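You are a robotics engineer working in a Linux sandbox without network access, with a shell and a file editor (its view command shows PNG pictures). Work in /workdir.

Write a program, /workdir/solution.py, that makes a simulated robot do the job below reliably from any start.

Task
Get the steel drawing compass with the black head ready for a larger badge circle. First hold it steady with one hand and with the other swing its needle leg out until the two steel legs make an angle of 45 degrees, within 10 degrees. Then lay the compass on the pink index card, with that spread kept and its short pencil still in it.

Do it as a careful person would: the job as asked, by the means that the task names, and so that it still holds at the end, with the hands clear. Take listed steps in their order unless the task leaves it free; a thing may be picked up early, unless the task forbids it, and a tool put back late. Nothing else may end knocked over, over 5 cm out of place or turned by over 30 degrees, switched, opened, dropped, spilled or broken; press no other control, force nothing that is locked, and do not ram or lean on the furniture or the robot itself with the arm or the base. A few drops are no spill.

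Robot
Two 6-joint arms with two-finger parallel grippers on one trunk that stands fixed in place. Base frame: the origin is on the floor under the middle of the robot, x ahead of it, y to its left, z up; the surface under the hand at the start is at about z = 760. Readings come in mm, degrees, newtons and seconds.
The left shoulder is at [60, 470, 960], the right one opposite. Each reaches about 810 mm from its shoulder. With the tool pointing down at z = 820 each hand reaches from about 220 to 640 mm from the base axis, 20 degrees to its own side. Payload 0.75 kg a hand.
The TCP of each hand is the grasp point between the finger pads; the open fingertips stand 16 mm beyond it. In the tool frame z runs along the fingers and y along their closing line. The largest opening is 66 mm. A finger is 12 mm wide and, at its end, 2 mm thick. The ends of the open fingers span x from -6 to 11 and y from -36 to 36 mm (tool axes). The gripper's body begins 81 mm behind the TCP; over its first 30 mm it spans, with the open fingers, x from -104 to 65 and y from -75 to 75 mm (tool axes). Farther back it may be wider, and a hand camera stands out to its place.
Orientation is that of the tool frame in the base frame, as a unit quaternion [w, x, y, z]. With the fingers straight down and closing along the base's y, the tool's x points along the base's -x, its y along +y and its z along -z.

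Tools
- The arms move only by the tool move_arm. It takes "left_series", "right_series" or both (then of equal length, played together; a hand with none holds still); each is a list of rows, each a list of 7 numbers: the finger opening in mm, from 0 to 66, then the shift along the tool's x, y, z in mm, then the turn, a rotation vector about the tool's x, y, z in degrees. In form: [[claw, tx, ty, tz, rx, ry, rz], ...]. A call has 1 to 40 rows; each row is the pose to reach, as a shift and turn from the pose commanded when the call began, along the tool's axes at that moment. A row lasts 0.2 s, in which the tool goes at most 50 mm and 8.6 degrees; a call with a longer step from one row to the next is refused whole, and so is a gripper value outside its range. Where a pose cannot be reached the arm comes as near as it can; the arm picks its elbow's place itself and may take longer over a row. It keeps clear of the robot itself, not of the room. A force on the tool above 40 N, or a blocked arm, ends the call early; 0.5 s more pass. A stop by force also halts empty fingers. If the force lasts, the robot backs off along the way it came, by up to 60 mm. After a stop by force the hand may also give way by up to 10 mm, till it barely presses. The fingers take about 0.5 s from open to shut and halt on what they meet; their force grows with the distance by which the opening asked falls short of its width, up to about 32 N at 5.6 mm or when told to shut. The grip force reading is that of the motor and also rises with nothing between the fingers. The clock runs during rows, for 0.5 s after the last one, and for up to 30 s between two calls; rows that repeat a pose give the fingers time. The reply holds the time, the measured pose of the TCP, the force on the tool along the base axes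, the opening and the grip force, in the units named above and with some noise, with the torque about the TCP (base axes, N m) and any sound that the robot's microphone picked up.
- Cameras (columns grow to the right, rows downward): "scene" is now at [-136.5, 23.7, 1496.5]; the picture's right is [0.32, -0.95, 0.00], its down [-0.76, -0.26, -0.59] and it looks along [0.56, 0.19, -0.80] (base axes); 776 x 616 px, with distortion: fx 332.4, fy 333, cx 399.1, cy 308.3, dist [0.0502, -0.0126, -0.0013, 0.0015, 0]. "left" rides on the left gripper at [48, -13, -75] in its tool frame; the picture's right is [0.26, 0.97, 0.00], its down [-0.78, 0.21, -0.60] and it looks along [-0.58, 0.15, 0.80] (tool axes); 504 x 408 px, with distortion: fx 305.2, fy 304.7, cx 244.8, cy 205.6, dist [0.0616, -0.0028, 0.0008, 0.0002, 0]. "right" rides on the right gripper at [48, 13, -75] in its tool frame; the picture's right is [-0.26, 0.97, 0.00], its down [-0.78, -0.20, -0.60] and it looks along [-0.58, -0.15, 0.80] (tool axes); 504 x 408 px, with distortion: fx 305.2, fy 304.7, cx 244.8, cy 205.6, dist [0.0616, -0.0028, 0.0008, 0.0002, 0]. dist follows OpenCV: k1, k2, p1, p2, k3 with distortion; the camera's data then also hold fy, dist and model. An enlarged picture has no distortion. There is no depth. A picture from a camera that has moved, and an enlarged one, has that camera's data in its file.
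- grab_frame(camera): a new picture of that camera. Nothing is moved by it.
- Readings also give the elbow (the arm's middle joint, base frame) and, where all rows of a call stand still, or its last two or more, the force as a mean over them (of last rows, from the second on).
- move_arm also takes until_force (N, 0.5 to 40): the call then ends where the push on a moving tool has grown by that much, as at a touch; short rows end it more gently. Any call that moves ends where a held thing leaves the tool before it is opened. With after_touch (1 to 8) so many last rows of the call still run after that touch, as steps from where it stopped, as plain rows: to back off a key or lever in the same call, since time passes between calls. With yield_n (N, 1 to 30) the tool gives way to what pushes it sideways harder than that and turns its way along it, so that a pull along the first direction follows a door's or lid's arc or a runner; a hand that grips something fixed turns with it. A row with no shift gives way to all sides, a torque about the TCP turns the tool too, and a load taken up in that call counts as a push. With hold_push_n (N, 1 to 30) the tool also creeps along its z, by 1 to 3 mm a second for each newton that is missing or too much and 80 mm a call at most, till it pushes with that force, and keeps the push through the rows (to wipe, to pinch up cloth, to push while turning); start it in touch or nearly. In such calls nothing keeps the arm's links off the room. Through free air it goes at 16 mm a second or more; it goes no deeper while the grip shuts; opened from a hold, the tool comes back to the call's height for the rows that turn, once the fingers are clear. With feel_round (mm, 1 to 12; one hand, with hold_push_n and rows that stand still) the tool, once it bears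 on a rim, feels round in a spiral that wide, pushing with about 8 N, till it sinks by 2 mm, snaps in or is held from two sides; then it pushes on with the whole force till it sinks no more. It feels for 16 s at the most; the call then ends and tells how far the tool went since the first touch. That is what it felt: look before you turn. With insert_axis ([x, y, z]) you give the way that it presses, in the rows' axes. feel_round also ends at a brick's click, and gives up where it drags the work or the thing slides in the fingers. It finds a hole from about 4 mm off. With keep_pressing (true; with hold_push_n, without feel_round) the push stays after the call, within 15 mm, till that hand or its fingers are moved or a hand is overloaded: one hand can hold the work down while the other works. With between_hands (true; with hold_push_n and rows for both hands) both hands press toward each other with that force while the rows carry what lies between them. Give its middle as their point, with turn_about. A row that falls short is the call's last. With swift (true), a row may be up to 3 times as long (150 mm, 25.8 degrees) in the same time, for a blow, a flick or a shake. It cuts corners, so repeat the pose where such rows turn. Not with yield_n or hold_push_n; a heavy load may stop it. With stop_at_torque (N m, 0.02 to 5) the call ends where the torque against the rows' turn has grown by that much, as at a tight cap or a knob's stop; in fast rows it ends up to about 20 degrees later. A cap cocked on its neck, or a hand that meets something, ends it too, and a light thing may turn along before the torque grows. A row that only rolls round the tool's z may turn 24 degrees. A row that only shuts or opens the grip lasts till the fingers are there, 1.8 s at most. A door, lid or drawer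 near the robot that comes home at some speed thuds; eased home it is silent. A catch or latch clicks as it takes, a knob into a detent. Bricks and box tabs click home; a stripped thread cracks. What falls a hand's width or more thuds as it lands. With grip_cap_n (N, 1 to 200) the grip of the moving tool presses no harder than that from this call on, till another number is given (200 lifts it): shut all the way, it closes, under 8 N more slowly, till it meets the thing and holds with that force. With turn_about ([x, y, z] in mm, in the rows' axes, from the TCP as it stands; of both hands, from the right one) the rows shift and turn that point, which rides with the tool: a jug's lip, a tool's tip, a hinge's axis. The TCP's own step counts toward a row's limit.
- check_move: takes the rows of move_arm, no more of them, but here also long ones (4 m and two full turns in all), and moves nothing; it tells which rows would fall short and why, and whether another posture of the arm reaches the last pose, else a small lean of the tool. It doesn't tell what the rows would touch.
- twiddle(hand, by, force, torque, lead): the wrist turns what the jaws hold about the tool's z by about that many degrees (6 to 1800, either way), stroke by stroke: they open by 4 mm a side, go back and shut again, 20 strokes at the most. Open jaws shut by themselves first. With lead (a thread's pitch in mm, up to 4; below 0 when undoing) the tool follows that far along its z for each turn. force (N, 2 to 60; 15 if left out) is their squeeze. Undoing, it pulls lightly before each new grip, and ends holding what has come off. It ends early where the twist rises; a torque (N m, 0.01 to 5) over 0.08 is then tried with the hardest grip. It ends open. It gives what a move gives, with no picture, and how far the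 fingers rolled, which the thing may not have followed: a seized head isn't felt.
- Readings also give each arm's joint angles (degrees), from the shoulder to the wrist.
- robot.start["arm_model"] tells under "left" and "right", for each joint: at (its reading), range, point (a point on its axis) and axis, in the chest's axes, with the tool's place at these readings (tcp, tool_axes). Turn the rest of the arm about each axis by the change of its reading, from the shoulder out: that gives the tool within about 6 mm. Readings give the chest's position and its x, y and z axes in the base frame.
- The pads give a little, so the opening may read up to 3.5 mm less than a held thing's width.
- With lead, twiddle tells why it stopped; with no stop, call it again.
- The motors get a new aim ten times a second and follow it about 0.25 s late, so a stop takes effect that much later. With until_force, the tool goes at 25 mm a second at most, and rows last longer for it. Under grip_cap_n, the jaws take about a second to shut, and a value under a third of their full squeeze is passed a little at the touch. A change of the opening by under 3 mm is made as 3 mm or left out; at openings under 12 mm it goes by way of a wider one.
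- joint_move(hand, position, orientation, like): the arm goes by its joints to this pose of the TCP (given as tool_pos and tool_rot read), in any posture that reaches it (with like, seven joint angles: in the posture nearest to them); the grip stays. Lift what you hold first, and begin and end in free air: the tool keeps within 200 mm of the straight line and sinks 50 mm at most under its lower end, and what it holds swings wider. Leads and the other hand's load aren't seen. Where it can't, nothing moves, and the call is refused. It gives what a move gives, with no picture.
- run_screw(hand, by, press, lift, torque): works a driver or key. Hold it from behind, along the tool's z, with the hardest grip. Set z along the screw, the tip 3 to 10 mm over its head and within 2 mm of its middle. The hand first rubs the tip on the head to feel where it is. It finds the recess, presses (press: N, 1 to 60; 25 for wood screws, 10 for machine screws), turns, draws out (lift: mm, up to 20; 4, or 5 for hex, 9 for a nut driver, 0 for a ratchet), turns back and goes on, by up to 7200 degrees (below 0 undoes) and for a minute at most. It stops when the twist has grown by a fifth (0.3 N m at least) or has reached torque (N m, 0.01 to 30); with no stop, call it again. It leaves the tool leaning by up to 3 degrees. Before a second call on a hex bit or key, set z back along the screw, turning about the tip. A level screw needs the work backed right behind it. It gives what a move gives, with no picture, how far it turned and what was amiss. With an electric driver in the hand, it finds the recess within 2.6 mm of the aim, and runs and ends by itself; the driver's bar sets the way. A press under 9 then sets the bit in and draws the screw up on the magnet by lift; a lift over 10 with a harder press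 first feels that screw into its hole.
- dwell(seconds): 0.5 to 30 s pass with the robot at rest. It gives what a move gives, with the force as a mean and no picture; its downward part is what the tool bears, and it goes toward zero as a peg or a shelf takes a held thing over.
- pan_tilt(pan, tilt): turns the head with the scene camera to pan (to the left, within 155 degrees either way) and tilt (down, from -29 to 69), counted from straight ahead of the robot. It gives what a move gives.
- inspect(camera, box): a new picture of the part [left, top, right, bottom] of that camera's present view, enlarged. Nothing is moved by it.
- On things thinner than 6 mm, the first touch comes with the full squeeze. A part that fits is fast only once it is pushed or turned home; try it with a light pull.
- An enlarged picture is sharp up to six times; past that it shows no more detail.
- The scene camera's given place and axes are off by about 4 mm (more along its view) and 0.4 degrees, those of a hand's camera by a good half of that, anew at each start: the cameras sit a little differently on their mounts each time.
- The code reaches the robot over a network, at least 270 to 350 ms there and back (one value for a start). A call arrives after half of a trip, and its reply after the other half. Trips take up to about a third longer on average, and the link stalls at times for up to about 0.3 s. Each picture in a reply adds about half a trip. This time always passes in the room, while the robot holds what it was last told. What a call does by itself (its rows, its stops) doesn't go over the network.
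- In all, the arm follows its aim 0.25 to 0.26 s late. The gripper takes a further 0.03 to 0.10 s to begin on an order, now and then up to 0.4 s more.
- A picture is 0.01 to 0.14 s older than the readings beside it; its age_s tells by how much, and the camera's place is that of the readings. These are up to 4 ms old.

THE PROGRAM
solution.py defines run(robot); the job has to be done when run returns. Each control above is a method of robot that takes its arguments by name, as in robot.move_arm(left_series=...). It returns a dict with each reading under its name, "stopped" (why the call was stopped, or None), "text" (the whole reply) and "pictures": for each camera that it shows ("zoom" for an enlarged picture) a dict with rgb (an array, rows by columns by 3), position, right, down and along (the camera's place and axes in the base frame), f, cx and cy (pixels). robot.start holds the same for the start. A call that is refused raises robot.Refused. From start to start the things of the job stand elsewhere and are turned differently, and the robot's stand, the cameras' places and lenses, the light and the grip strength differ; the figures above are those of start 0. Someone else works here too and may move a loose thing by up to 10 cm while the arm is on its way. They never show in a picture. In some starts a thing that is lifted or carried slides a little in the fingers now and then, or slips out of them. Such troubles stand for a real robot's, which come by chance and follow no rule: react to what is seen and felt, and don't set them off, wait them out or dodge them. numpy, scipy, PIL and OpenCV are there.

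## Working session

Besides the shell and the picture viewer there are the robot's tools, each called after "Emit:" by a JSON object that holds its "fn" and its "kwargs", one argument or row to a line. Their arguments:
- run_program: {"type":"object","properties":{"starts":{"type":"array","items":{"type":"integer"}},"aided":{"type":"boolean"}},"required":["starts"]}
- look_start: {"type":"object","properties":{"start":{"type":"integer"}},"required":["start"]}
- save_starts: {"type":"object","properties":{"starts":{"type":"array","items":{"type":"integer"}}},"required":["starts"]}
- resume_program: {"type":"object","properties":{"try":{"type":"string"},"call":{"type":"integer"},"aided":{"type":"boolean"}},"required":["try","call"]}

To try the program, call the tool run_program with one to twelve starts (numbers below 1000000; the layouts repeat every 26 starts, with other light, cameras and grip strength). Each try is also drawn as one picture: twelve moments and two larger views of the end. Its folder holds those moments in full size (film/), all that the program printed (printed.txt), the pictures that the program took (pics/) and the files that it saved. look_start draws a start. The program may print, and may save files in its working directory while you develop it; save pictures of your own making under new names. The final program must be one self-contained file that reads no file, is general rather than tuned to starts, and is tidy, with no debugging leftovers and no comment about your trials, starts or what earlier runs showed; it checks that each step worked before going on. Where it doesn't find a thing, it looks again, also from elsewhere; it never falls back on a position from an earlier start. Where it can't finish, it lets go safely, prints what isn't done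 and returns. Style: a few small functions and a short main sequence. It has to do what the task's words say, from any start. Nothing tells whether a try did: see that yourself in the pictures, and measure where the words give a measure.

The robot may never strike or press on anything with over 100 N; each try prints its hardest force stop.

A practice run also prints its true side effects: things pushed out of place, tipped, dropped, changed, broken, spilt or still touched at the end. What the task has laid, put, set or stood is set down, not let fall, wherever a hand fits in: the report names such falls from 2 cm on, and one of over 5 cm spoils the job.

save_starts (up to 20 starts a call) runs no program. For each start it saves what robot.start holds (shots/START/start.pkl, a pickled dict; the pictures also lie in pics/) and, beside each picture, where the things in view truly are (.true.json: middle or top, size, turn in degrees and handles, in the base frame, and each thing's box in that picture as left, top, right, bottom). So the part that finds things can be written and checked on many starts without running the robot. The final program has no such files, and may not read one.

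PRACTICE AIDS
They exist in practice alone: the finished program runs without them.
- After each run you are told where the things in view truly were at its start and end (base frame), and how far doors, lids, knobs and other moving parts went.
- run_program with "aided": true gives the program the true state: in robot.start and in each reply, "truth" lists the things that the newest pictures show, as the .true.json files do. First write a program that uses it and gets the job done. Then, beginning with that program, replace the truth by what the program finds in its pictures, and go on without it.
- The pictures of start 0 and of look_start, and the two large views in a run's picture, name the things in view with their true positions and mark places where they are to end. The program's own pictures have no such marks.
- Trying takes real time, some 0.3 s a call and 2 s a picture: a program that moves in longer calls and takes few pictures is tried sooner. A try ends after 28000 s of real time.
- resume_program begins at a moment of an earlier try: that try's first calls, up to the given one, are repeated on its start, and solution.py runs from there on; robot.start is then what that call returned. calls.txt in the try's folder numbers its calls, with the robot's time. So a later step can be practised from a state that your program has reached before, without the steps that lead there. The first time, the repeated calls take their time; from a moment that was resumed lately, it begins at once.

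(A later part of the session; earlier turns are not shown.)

Emit:
{"fn": "run_program", "kwargs": {
  "starts": [1001,2002,3003,4004,5006,6010]
}}

```text
start 1001: the program ran to its end; ended at 234 s after 171 calls; force stops 0; side effects: none; picture: runs/020_start1001/film.png
truly, at the start (base frame, mm): drawing compass middle [462.0, 7.0, 765.0], turned -90.0 degrees; compass needle leg middle [469.0, 27.0, 764.0], turned to 23.6 degrees (shut 6.0, open 90.0); index card middle [331.0, -195.0, 761.0], turned 4.0 degrees; compass head middle [430.0, 30.0, 765.0], turned to 11.8 degrees (shut 0.0, open 48.0); short pencil middle [474.0, -6.0, 766.0], turned -15.0 degrees; large paper disc middle [575.0, -335.0, 760.0], its own corners [[547.0, -307.0, 760.0], [547.0, -363.0, 760.0], [603.0, -363.0, 760.0], [604.0, -307.0, 760.0]], 100% lying open; medium paper disc middle [570.0, -425.0, 760.0], its own corners [[543.0, -412.0, 760.0], [557.0, -453.0, 760.0], [597.0, -438.0, 760.0], [583.0, -398.0, 760.0]], 100% lying open; right table drawer middle [456.0, -360.0, 665.0], slid to 0.0 (shut 0.0, open 300.0); steel ruler middle [661.0, -116.0, 760.0], turned -90.0 degrees; left table drawer middle [456.0, 260.0, 665.0], slid to 0.0 (shut 0.0, open 300.0); small paper disc middle [565.0, -497.0, 760.0], its own corners [[545.0, -495.0, 760.0], [563.0, -517.0, 760.0], [585.0, -499.0, 760.0], [567.0, -477.0, 760.0]], 100% lying open; drawing sheet middle [638.0, 268.0, 760.0], its own corners [[537.0, 419.0, 760.0], [529.0, 122.0, 760.0], [739.0, 117.0, 760.0], [747.0, 414.0, 760.0]], 100% lying open; large paper disc middle [695.0, -350.0, 760.0], its own corners [[662.0, -327.0, 760.0], [672.0, -382.0, 760.0], [727.0, -373.0, 760.0], [718.0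, -317.0, 760.0]], 100% lying open
truly, at the end (base frame, mm): drawing compass middle [338.0, -192.0, 767.0], turned 87.0 degrees; compass needle leg middle [331.0, -226.0, 766.0], turned to 44.2 degrees (shut 6.0, open 90.0); index card middle [331.0, -195.0, 761.0], turned 4.0 degrees; compass head middle [369.0, -217.0, 768.0], turned to 22.1 degrees (shut 0.0, open 48.0); medium paper disc middle [570.0, -425.0, 760.0], its own corners [[543.0, -412.0, 760.0], [557.0, -453.0, 760.0], [597.0, -438.0, 760.0], [583.0, -398.0, 760.0]], 100% lying open; large paper disc middle [575.0, -335.0, 760.0], its own corners [[547.0, -307.0, 760.0], [547.0, -363.0, 760.0], [603.0, -363.0, 760.0], [604.0, -307.0, 760.0]], 100% lying open; short pencil middle [327.0, -178.0, 768.0], turned 162.0 degrees; small paper disc middle [565.0, -497.0, 760.0], its own corners [[545.0, -495.0, 760.0], [563.0, -517.0, 760.0], [585.0, -499.0, 760.0], [567.0, -477.0, 760.0]], 100% lying open; compass clamp nut middle [314.0, -165.0, 768.0], turned to 0.0 degrees (shut 0.0, open 180.0); right table drawer middle [456.0, -360.0, 665.0], slid to 0.0 (shut 0.0, open 300.0); paper offcut middle [590.0, 550.0, 760.0], its own corners [[563.0, 579.0, 760.0], [595.0, 511.0, 760.0], [617.0, 521.0, 760.0], [585.0, 589.0, 760.0]], 100% lying open; left table drawer middle [456.0, 260.0, 665.0], slid to 0.0 (shut 0.0, open 300.0); ribbon middle [595.0, -573.0, 761.0], its own corners [[537.0, -560.0, 760.0], [539.0, -581.0, 760.0], [652.0, -584.0, 760.0], [650.0, -563.0, 760.0]], 100% lying open; drawing sheet middle [638.0, 268.0, 760.0], its own corners [[537.0, 419.0, 760.0], [529.0, 122.0, 760.0], [739.0, 117.0, 760.0], [747.0, 414.0, 760.0]], 100% lying open; large paper disc middle [695.0, -350.0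, 760.0], its own corners [[662.0, -327.0, 760.0], [672.0, -382.0, 760.0], [727.0, -373.0, 760.0], [718.0, -317.0, 760.0]], 100% lying open; safety pin middle [685.0, -470.0, 761.0], turned -55.0 degrees
truly, parts that move: compass needle leg turns from 6 (shut) to 90 (open) degrees: 23.6 at the start, 23.6 to 44.7 on the way, 44.2 at the end; compass head turns from 0 (shut) to 48 (open) degrees: 11.8 at the start, 11.8 to 22.4 on the way, 22.1 at the end; right table drawer slides from 0 (shut) to 300 (open) mm: 0 at the start, 0 to 0 on the way, 0 at the end; left table drawer slides from 0 (shut) to 300 (open) mm: 0 at the start, 0 to 0 on the way, 0 at the end; compass clamp nut turns from 0 (shut) to 180 (open) degrees: 0 at the start, 0 to 0 on the way, 0 at the end
Done: the compass lies on the card, spread to 41 degrees.

start 2002: the program ran to its end; ended at 129 s after 86 calls; force stops 0; side effects: none; picture: runs/020_start2002/film.png
truly, at the start (base frame, mm): drawing compass middle [462.0, 7.0, 765.0], turned -90.0 degrees; compass needle leg middle [469.0, 27.0, 764.0], turned to 23.6 degrees (shut 6.0, open 90.0); index card middle [331.0, -35.0, 761.0], turned -107.0 degrees; compass head middle [430.0, 30.0, 765.0], turned to 11.8 degrees (shut 0.0, open 48.0); short pencil middle [474.0, -6.0, 766.0], turned -15.0 degrees; large paper disc middle [575.0, -335.0, 760.0], its own corners [[547.0, -307.0, 760.0], [547.0, -363.0, 760.0], [603.0, -363.0, 760.0], [604.0, -307.0, 760.0]], 100% lying open; steel ruler middle [661.0, -116.0, 760.0], turned -90.0 degrees; right table drawer middle [456.0, -360.0, 665.0], slid to 0.0 (shut 0.0, open 300.0); left table drawer middle [456.0, 260.0, 665.0], slid to 0.0 (shut 0.0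, open 300.0); medium paper disc middle [570.0, -425.0, 760.0], its own corners [[543.0, -412.0, 760.0], [557.0, -453.0, 760.0], [597.0, -438.0, 760.0], [583.0, -398.0, 760.0]], 100% lying open; drawing sheet middle [638.0, 268.0, 760.0], its own corners [[537.0, 419.0, 760.0], [529.0, 122.0, 760.0], [739.0, 117.0, 760.0], [747.0, 414.0, 760.0]], 100% lying open; large paper disc middle [695.0, -350.0, 760.0], its own corners [[662.0, -327.0, 760.0], [672.0, -382.0, 760.0], [727.0, -373.0, 760.0], [718.0, -317.0, 760.0]], 100% lying open; small paper disc middle [565.0, -497.0, 760.0], its own corners [[545.0, -495.0, 760.0], [563.0, -517.0, 760.0], [585.0, -499.0, 760.0], [567.0, -477.0, 760.0]], 100% lying open
truly, at the end (base frame, mm): drawing compass middle [328.0, -32.0, 767.0], turned 154.0 degrees; compass needle leg middle [358.0, -53.0, 766.0], turned to 46.6 degrees (shut 6.0, open 90.0); index card middle [332.0, -37.0, 761.0], turned -107.0 degrees; medium paper disc middle [570.0, -425.0, 760.0], its own corners [[543.0, -412.0, 760.0], [557.0, -453.0, 760.0], [597.0, -438.0, 760.0], [583.0, -398.0, 760.0]], 100% lying open; large paper disc middle [575.0, -335.0, 760.0], its own corners [[547.0, -307.0, 760.0], [547.0, -363.0, 760.0], [603.0, -363.0, 760.0], [604.0, -307.0, 760.0]], 100% lying open; small paper disc middle [565.0, -497.0, 760.0], its own corners [[545.0, -495.0, 760.0], [563.0, -517.0, 760.0], [585.0, -499.0, 760.0], [567.0, -477.0, 760.0]], 100% lying open; right table drawer middle [456.0, -360.0, 665.0], slid to 0.0 (shut 0.0, open 300.0); paper offcut middle [590.0, 550.0, 760.0], its own corners [[563.0, 579.0, 760.0], [595.0, 511.0, 760.0], [617.0, 521.0, 760.0], [585.0, 589.0, 760.0]], 100% lying open; left table drawer middle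 [456.0, 260.0, 665.0], slid to 0.0 (shut 0.0, open 300.0); drawing sheet middle [638.0, 268.0, 760.0], its own corners [[537.0, 419.0, 760.0], [529.0, 122.0, 760.0], [739.0, 117.0, 760.0], [747.0, 414.0, 760.0]], 100% lying open; ribbon middle [595.0, -573.0, 761.0], its own corners [[537.0, -560.0, 760.0], [539.0, -581.0, 760.0], [652.0, -584.0, 760.0], [650.0, -563.0, 760.0]], 100% lying open; large paper disc middle [695.0, -350.0, 760.0], its own corners [[662.0, -327.0, 760.0], [672.0, -382.0, 760.0], [727.0, -373.0, 760.0], [718.0, -317.0, 760.0]], 100% lying open; safety pin middle [685.0, -470.0, 761.0], turned -55.0 degrees; ribbon middle [600.0, -625.0, 761.0], its own corners [[544.0, -609.0, 760.0], [545.0, -630.0, 760.0], [656.0, -641.0, 760.0], [656.0, -619.0, 760.0]], 100% lying open; compass clamp nut middle [294.0, -44.0, 768.0], turned to 0.0 degrees (shut 0.0, open 180.0); short pencil middle [311.0, -37.0, 768.0], turned -131.0 degrees
truly, parts that move: compass needle leg turns from 6 (shut) to 90 (open) degrees: 23.6 at the start, 23.6 to 46.6 on the way, 46.6 at the end; compass head turns from 0 (shut) to 48 (open) degrees: 11.8 at the start, 11.8 to 23.3 on the way, 23.3 at the end; right table drawer slides from 0 (shut) to 300 (open) mm: 0 at the start, 0 to 0 on the way, 0 at the end; left table drawer slides from 0 (shut) to 300 (open) mm: 0 at the start, 0 to 0 on the way, 0 at the end; compass clamp nut turns from 0 (shut) to 180 (open) degrees: 0 at the start, 0 to 0 on the way, 0 at the end
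Done: the compass lies on the card, spread to 41 degrees.

start 3003: the program ran to its end; ended at 190 s after 133 calls; force stops 0; side effects: none; picture: runs/020_start3003/film.png
truly, at the start (base frame, mm): drawing compass middle [462.0, 7.0, 765.0], turned -90.0 degrees; compass needle leg middle [469.0, 27.0, 764.0], turned to 23.6 degrees (shut 6.0, open 90.0); index card middle [331.0, -195.0, 761.0], turned 4.0 degrees; compass head middle [430.0, 30.0, 765.0], turned to 11.8 degrees (shut 0.0, open 48.0); short pencil middle [474.0, -6.0, 766.0], turned -15.0 degrees; left table drawer middle [456.0, 260.0, 665.0], slid to 0.0 (shut 0.0, open 300.0); drawing sheet middle [638.0, 268.0, 760.0], its own corners [[537.0, 419.0, 760.0], [529.0, 122.0, 760.0], [739.0, 117.0, 760.0], [747.0, 414.0, 760.0]], 100% lying open; steel ruler middle [661.0, -116.0, 760.0], turned -90.0 degrees; large paper disc middle [575.0, -335.0, 760.0], its own corners [[547.0, -307.0, 760.0], [547.0, -363.0, 760.0], [603.0, -363.0, 760.0], [604.0, -307.0, 760.0]], 100% lying open; long pencil middle [785.0, 250.0, 764.0], turned -86.0 degrees
truly, at the end (base frame, mm): drawing compass middle [340.0, -193.0, 768.0], turned 92.0 degrees; compass needle leg middle [336.0, -229.0, 765.0], turned to 46.4 degrees (shut 6.0, open 90.0); index card middle [331.0, -195.0, 761.0], turned 4.0 degrees; compass head middle [373.0, -215.0, 768.0], turned to 23.2 degrees (shut 0.0, open 48.0); medium paper disc middle [570.0, -425.0, 760.0], its own corners [[543.0, -412.0, 760.0], [557.0, -453.0, 760.0], [597.0, -438.0, 760.0], [583.0, -398.0, 760.0]], 100% lying open; short pencil middle [328.0, -180.0, 768.0], turned 167.0 degrees; large paper disc middle [575.0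, -335.0, 760.0], its own corners [[547.0, -307.0, 760.0], [547.0, -363.0, 760.0], [603.0, -363.0, 760.0], [604.0, -307.0, 760.0]], 100% lying open; small paper disc middle [565.0, -497.0, 760.0], its own corners [[545.0, -495.0, 760.0], [563.0, -517.0, 760.0], [585.0, -499.0, 760.0], [567.0, -477.0, 760.0]], 100% lying open; compass clamp nut middle [314.0, -168.0, 768.0], turned to 0.0 degrees (shut 0.0, open 180.0); right table drawer middle [456.0, -360.0, 665.0], slid to 0.0 (shut 0.0, open 300.0); paper offcut middle [590.0, 550.0, 760.0], its own corners [[563.0, 579.0, 760.0], [595.0, 511.0, 760.0], [617.0, 521.0, 760.0], [585.0, 589.0, 760.0]], 100% lying open; left table drawer middle [456.0, 260.0, 665.0], slid to 0.0 (shut 0.0, open 300.0); ribbon middle [595.0, -573.0, 761.0], its own corners [[537.0, -560.0, 760.0], [539.0, -581.0, 760.0], [652.0, -584.0, 760.0], [650.0, -563.0, 760.0]], 100% lying open; drawing sheet middle [638.0, 268.0, 760.0], its own corners [[537.0, 419.0, 760.0], [529.0, 122.0, 760.0], [739.0, 117.0, 760.0], [747.0, 414.0, 760.0]], 100% lying open; large paper disc middle [695.0, -350.0, 760.0], its own corners [[662.0, -327.0, 760.0], [672.0, -382.0, 760.0], [727.0, -373.0, 760.0], [718.0, -317.0, 760.0]], 100% lying open; safety pin middle [685.0, -470.0, 761.0], turned -55.0 degrees
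truly, parts that move: compass needle leg turns from 6 (shut) to 90 (open) degrees: 23.6 at the start, 23.6 to 46.5 on the way, 46.4 at the end; compass head turns from 0 (shut) to 48 (open) degrees: 11.8 at the start, 11.8 to 23.3 on the way, 23.2 at the end; left table drawer slides from 0 (shut) to 300 (open) mm: 0 at the start, 0 to 0 on the way, 0 at the end; right table drawer slides from 0 (shut) to 300 (open) mm: 0 at the start, 0 to 0 on the way, 0 at the end; compass clamp nut turns from 0 (shut) to 180 (open) degrees: 0 at the start, 0 to 0 on the way, 0 at the end
Done: the compass lies on the card, spread to 43 degrees.

start 4004: the program ran to its end; ended at 160 s after 107 calls; force stops 0; side effects: none; picture: runs/020_start4004/film.png
truly, at the start (base frame, mm): drawing compass middle [462.0, 7.0, 765.0], turned -90.0 degrees; compass needle leg middle [469.0, 27.0, 764.0], turned to 23.6 degrees (shut 6.0, open 90.0); index card middle [331.0, -35.0, 761.0], turned -107.0 degrees; short pencil middle [474.0, -6.0, 766.0], turned -15.0 degrees; compass head middle [430.0, 30.0, 765.0], turned to 11.8 degrees (shut 0.0, open 48.0); large paper disc middle [575.0, -335.0, 760.0], its own corners [[547.0, -307.0, 760.0], [547.0, -363.0, 760.0], [603.0, -363.0, 760.0], [604.0, -307.0, 760.0]], 100% lying open; right table drawer middle [456.0, -360.0, 665.0], slid to 0.0 (shut 0.0, open 300.0); steel ruler middle [661.0, -116.0, 760.0], turned -90.0 degrees; medium paper disc middle [570.0, -425.0, 760.0], its own corners [[543.0, -412.0, 760.0], [557.0, -453.0, 760.0], [597.0, -438.0, 760.0], [583.0, -398.0, 760.0]], 100% lying open; left table drawer middle [456.0, 260.0, 665.0], slid to 0.0 (shut 0.0, open 300.0); large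 paper disc middle [695.0, -350.0, 760.0], its own corners [[662.0, -327.0, 760.0], [672.0, -382.0, 760.0], [727.0, -373.0, 760.0], [718.0, -317.0, 760.0]], 100% lying open; small paper disc middle [565.0, -497.0, 760.0], its own corners [[545.0, -495.0, 760.0], [563.0, -517.0, 760.0], [585.0, -499.0, 760.0], [567.0, -477.0, 760.0]], 100% lying open; drawing sheet middle [638.0, 268.0, 760.0], its own corners [[537.0, 419.0, 760.0], [529.0, 122.0, 760.0], [739.0, 117.0, 760.0], [747.0, 414.0, 760.0]], 100% lying open
truly, at the end (base frame, mm): drawing compass middle [332.0, -33.0, 767.0], turned 154.0 degrees; compass needle leg middle [362.0, -54.0, 765.0], turned to 48.3 degrees (shut 6.0, open 90.0); index card middle [331.0, -35.0, 761.0], turned -107.0 degrees; medium paper disc middle [570.0, -425.0, 760.0], its own corners [[543.0, -412.0, 760.0], [557.0, -453.0, 760.0], [597.0, -438.0, 760.0], [583.0, -398.0, 760.0]], 100% lying open; large paper disc middle [575.0, -335.0, 760.0], its own corners [[547.0, -307.0, 760.0], [547.0, -363.0, 760.0], [603.0, -363.0, 760.0], [604.0, -307.0, 760.0]], 100% lying open; small paper disc middle [565.0, -497.0, 760.0], its own corners [[545.0, -495.0, 760.0], [563.0, -517.0, 760.0], [585.0, -499.0, 760.0], [567.0, -477.0, 760.0]], 100% lying open; right table drawer middle [456.0, -360.0, 665.0], slid to 0.0 (shut 0.0, open 300.0); paper offcut middle [590.0, 550.0, 760.0], its own corners [[563.0, 579.0, 760.0], [595.0, 511.0, 760.0], [617.0, 521.0, 760.0], [585.0, 589.0, 760.0]], 100% lying open; left table drawer middle [456.0, 260.0, 665.0], slid to 0.0 (shut 0.0, open 300.0); drawing sheet middle [638.0, 268.0, 760.0], its own corners [[537.0, 419.0, 760.0], [529.0, 122.0, 760.0], [739.0, 117.0, 760.0], [747.0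, 414.0, 760.0]], 100% lying open; ribbon middle [595.0, -573.0, 761.0], its own corners [[537.0, -560.0, 760.0], [539.0, -581.0, 760.0], [652.0, -584.0, 760.0], [650.0, -563.0, 760.0]], 100% lying open; large paper disc middle [695.0, -350.0, 760.0], its own corners [[662.0, -327.0, 760.0], [672.0, -382.0, 760.0], [727.0, -373.0, 760.0], [718.0, -317.0, 760.0]], 100% lying open; safety pin middle [685.0, -470.0, 761.0], turned -55.0 degrees; ribbon middle [600.0, -625.0, 761.0], its own corners [[544.0, -609.0, 760.0], [545.0, -630.0, 760.0], [656.0, -641.0, 760.0], [656.0, -619.0, 760.0]], 100% lying open; compass clamp nut middle [297.0, -45.0, 768.0], turned to 0.0 degrees (shut 0.0, open 180.0); short pencil middle [314.0, -38.0, 768.0], turned -131.0 degrees
truly, parts that move: compass needle leg turns from 6 (shut) to 90 (open) degrees: 23.6 at the start, 23.6 to 48.3 on the way, 48.3 at the end; compass head turns from 0 (shut) to 48 (open) degrees: 11.8 at the start, 11.8 to 24.1 on the way, 24.1 at the end; right table drawer slides from 0 (shut) to 300 (open) mm: 0 at the start, 0 to 0 on the way, 0 at the end; left table drawer slides from 0 (shut) to 300 (open) mm: 0 at the start, 0 to 0 on the way, 0 at the end; compass clamp nut turns from 0 (shut) to 180 (open) degrees: 0 at the start, 0 to 0 on the way, 0 at the end
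Done: the compass lies on the card, spread to 43 degrees.

start 5006: the program ran to its end; ended at 215 s after 144 calls; force stops 0; side effects: none; picture: runs/020_start5006/film.png
truly, at the start (base frame, mm): drawing compass middle [412.0, 57.0, 765.0], turned -90.0 degrees; compass needle leg middle [419.0, 77.0, 764.0], turned to 23.6 degrees (shut 6.0, open 90.0); index card middle [454.0, -85.0, 761.0], turned -105.0 degrees; compass clamp nut middle [438.0, 31.0, 766.0], turned to 0.0 degrees (shut 0.0, open 180.0); short pencil middle [424.0, 44.0, 766.0], turned -15.0 degrees; compass head middle [380.0, 80.0, 765.0], turned to 11.8 degrees (shut 0.0, open 48.0); large paper disc middle [525.0, -285.0, 760.0], its own corners [[497.0, -257.0, 760.0], [497.0, -313.0, 760.0], [553.0, -313.0, 760.0], [554.0, -257.0, 760.0]], 100% lying open; steel ruler middle [611.0, -66.0, 760.0], turned -90.0 degrees; drawing sheet middle [588.0, 318.0, 760.0], its own corners [[487.0, 469.0, 760.0], [479.0, 172.0, 760.0], [689.0, 167.0, 760.0], [697.0, 464.0, 760.0]], 100% lying open; medium paper disc middle [520.0, -375.0, 760.0], its own corners [[493.0, -362.0, 760.0], [507.0, -402.0, 760.0], [547.0, -388.0, 760.0], [533.0, -348.0, 760.0]], 100% lying open; large paper disc middle [645.0, -300.0, 760.0], its own corners [[612.0, -277.0, 760.0], [622.0, -332.0, 760.0], [677.0, -323.0, 760.0], [668.0, -267.0, 760.0]], 100% lying open; small paper disc middle [515.0, -447.0, 760.0], its own corners [[495.0, -445.0, 760.0], [513.0, -467.0, 760.0], [535.0, -449.0, 760.0], [517.0, -427.0, 760.0]], 100% lying open
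truly, at the end (base frame, mm): drawing compass middle [523.0, -157.0, 767.0], turned -25.0 degrees; compass needle leg middle [492.0, -137.0, 766.0], turned to 47.3 degrees (shut 6.0, open 90.0); index card middle [518.0, -155.0, 761.0], turned -106.0 degrees; medium paper disc middle [520.0, -375.0, 760.0], its own corners [[493.0, -362.0, 760.0], [507.0, -402.0, 760.0], [547.0, -388.0, 760.0], [533.0, -348.0, 760.0]], 100% lying open; small paper disc middle [515.0, -447.0, 760.0], its own corners [[495.0, -445.0, 760.0], [513.0, -467.0, 760.0], [535.0, -449.0, 760.0], [517.0, -427.0, 760.0]], 100% lying open; large paper disc middle [525.0, -285.0, 760.0], its own corners [[497.0, -257.0, 760.0], [497.0, -313.0, 760.0], [553.0, -313.0, 760.0], [554.0, -257.0, 760.0]], 100% lying open; ribbon middle [545.0, -523.0, 761.0], its own corners [[487.0, -510.0, 760.0], [489.0, -531.0, 760.0], [602.0, -534.0, 760.0], [600.0, -513.0, 760.0]], 100% lying open; drawing sheet middle [588.0, 318.0, 760.0], its own corners [[487.0, 469.0, 760.0], [479.0, 172.0, 760.0], [689.0, 167.0, 760.0], [697.0, 464.0, 760.0]], 100% lying open; compass head middle [488.0, -176.0, 768.0], turned to 23.6 degrees (shut 0.0, open 48.0); ribbon middle [550.0, -575.0, 761.0], its own corners [[494.0, -559.0, 760.0], [495.0, -580.0, 760.0], [606.0, -591.0, 760.0], [606.0, -569.0, 760.0]], 100% lying open; safety pin middle [635.0, -420.0, 761.0], turned -55.0 degrees; paper offcut middle [540.0, 600.0, 760.0], its own corners [[513.0, 629.0, 760.0], [545.0, 561.0, 760.0], [567.0, 571.0, 760.0], [535.0, 639.0, 760.0]], 100% lying open; short pencil middle [540.0, -151.0, 768.0], turned 51.0 degrees; large paper disc middle [645.0, -300.0, 760.0], its own corners [[612.0, -277.0, 760.0], [622.0, -332.0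, 760.0], [677.0, -323.0, 760.0], [668.0, -267.0, 760.0]], 100% lying open; compass clamp nut middle [556.0, -144.0, 768.0], turned to 0.0 degrees (shut 0.0, open 180.0); ribbon middle [556.0, -627.0, 761.0], its own corners [[501.0, -607.0, 760.0], [500.0, -628.0, 761.0], [611.0, -646.0, 760.0], [612.0, -625.0, 760.0]], 100% lying open
truly, parts that move: compass needle leg turns from 6 (shut) to 90 (open) degrees: 23.6 at the start, 23.6 to 47.3 on the way, 47.3 at the end; compass clamp nut turns from 0 (shut) to 180 (open) degrees: 0 at the start, 0 to 0 on the way, 0 at the end; compass head turns from 0 (shut) to 48 (open) degrees: 11.8 at the start, 11.8 to 23.6 on the way, 23.6 at the end; glue stick knob turns from 0 (shut) to 180 (open) degrees: -0 at the start, -0 to -0 on the way, -0 at the end
Done: the compass lies on the card, spread to 47 degrees.

start 6010: the program ran to its end; ended at 141 s after 97 calls; force stops 0; side effects: none; picture: runs/020_start6010/film.png
truly, at the start (base frame, mm): drawing compass middle [412.0, 7.0, 765.0], turned -90.0 degrees; compass needle leg middle [419.0, 27.0, 764.0], turned to 23.6 degrees (shut 6.0, open 90.0); index card middle [419.0, -183.0, 761.0], turned -121.0 degrees; compass head middle [380.0, 30.0, 765.0], turned to 11.8 degrees (shut 0.0, open 48.0); compass clamp nut middle [438.0, -19.0, 766.0], turned to 0.0 degrees (shut 0.0, open 180.0); short pencil middle [424.0, -6.0, 766.0], turned -15.0 degrees; drawing sheet middle [588.0, 268.0, 760.0], its own corners [[487.0, 419.0, 760.0], [479.0, 122.0, 760.0], [689.0, 117.0, 760.0], [697.0, 414.0, 760.0]], 100% lying open; steel ruler middle [611.0, -116.0, 760.0], turned -90.0 degrees; large paper disc middle [525.0,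 -335.0, 760.0], its own corners [[497.0, -307.0, 760.0], [497.0, -363.0, 760.0], [553.0, -363.0, 760.0], [554.0, -306.0, 760.0]], 100% lying open; medium paper disc middle [520.0, -425.0, 760.0], its own corners [[493.0, -412.0, 760.0], [507.0, -452.0, 760.0], [547.0, -438.0, 760.0], [533.0, -398.0, 760.0]], 100% lying open; large paper disc middle [645.0, -350.0, 760.0], its own corners [[612.0, -327.0, 760.0], [622.0, -382.0, 760.0], [678.0, -373.0, 760.0], [668.0, -317.0, 760.0]], 100% lying open; glue cap middle [770.0, -180.0, 838.0], turned -90.0 degrees; long pencil middle [735.0, 250.0, 764.0], turned -86.0 degrees; pen cap middle [740.0, -85.0, 765.0], turned 2.0 degrees; glue stick middle [770.0, -180.0, 803.0], turned -90.0 degrees; small paper disc middle [515.0, -497.0, 760.0], its own corners [[496.0, -495.0, 760.0], [513.0, -517.0, 760.0], [535.0, -499.0, 760.0], [517.0, -477.0, 760.0]], 100% lying open
truly, at the end (base frame, mm): drawing compass middle [438.0, -179.0, 767.0], turned -31.0 degrees; compass needle leg middle [409.0, -156.0, 766.0], turned to 47.5 degrees (shut 6.0, open 90.0); index card middle [421.0, -184.0, 761.0], turned -121.0 degrees; medium paper disc middle [520.0, -425.0, 760.0], its own corners [[493.0, -412.0, 760.0], [507.0, -452.0, 760.0], [547.0, -438.0, 760.0], [533.0, -398.0, 760.0]], 100% lying open; large paper disc middle [525.0, -335.0, 760.0], its own corners [[497.0, -307.0, 760.0], [497.0, -363.0, 760.0], [553.0, -363.0, 760.0], [554.0, -306.0, 760.0]], 100% lying open; small paper disc middle [515.0, -497.0, 760.0], its own corners [[496.0, -495.0, 760.0], [513.0, -517.0, 760.0], [535.0, -499.0, 760.0], [517.0, -477.0, 760.0]], 100% lying open; compass head middle [401.0, -194.0, 768.0], turned to 23.7 degrees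 (shut 0.0, open 48.0); short pencil middle [455.0, -176.0, 768.0], turned 44.0 degrees; compass clamp nut middle [473.0, -170.0, 768.0], turned to 0.0 degrees (shut 0.0, open 180.0); paper offcut middle [540.0, 550.0, 760.0], its own corners [[513.0, 579.0, 760.0], [545.0, 511.0, 760.0], [567.0, 521.0, 760.0], [535.0, 589.0, 760.0]], 100% lying open; drawing sheet middle [588.0, 268.0, 760.0], its own corners [[487.0, 419.0, 760.0], [479.0, 122.0, 760.0], [689.0, 117.0, 760.0], [697.0, 414.0, 760.0]], 100% lying open; ribbon middle [545.0, -573.0, 761.0], its own corners [[488.0, -560.0, 760.0], [489.0, -581.0, 760.0], [602.0, -584.0, 760.0], [600.0, -563.0, 760.0]], 100% lying open; large paper disc middle [645.0, -350.0, 760.0], its own corners [[612.0, -327.0, 760.0], [622.0, -382.0, 760.0], [678.0, -373.0, 760.0], [668.0, -317.0, 760.0]], 100% lying open; safety pin middle [635.0, -470.0, 761.0], turned -55.0 degrees; ribbon middle [550.0, -625.0, 761.0], its own corners [[494.0, -609.0, 760.0], [495.0, -630.0, 760.0], [606.0, -641.0, 760.0], [606.0, -619.0, 760.0]], 100% lying open; round badge card middle [675.0, -550.0, 761.0], turned -90.0 degrees
truly, parts that move: compass needle leg turns from 6 (shut) to 90 (open) degrees: 23.6 at the start, 23.6 to 47.5 on the way, 47.5 at the end; compass head turns from 0 (shut) to 48 (open) degrees: 11.8 at the start, 11.8 to 23.8 on the way, 23.7 at the end; compass clamp nut turns from 0 (shut) to 180 (open) degrees: 0 at the start, 0 to 0 on the way, 0 at the end; glue stick knob turns from 0 (shut) to 180 (open) degrees: -0 at the start, -0 to -0 on the way, -0 at the end
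Done: the compass lies on the card, spread to 48 degrees.
```

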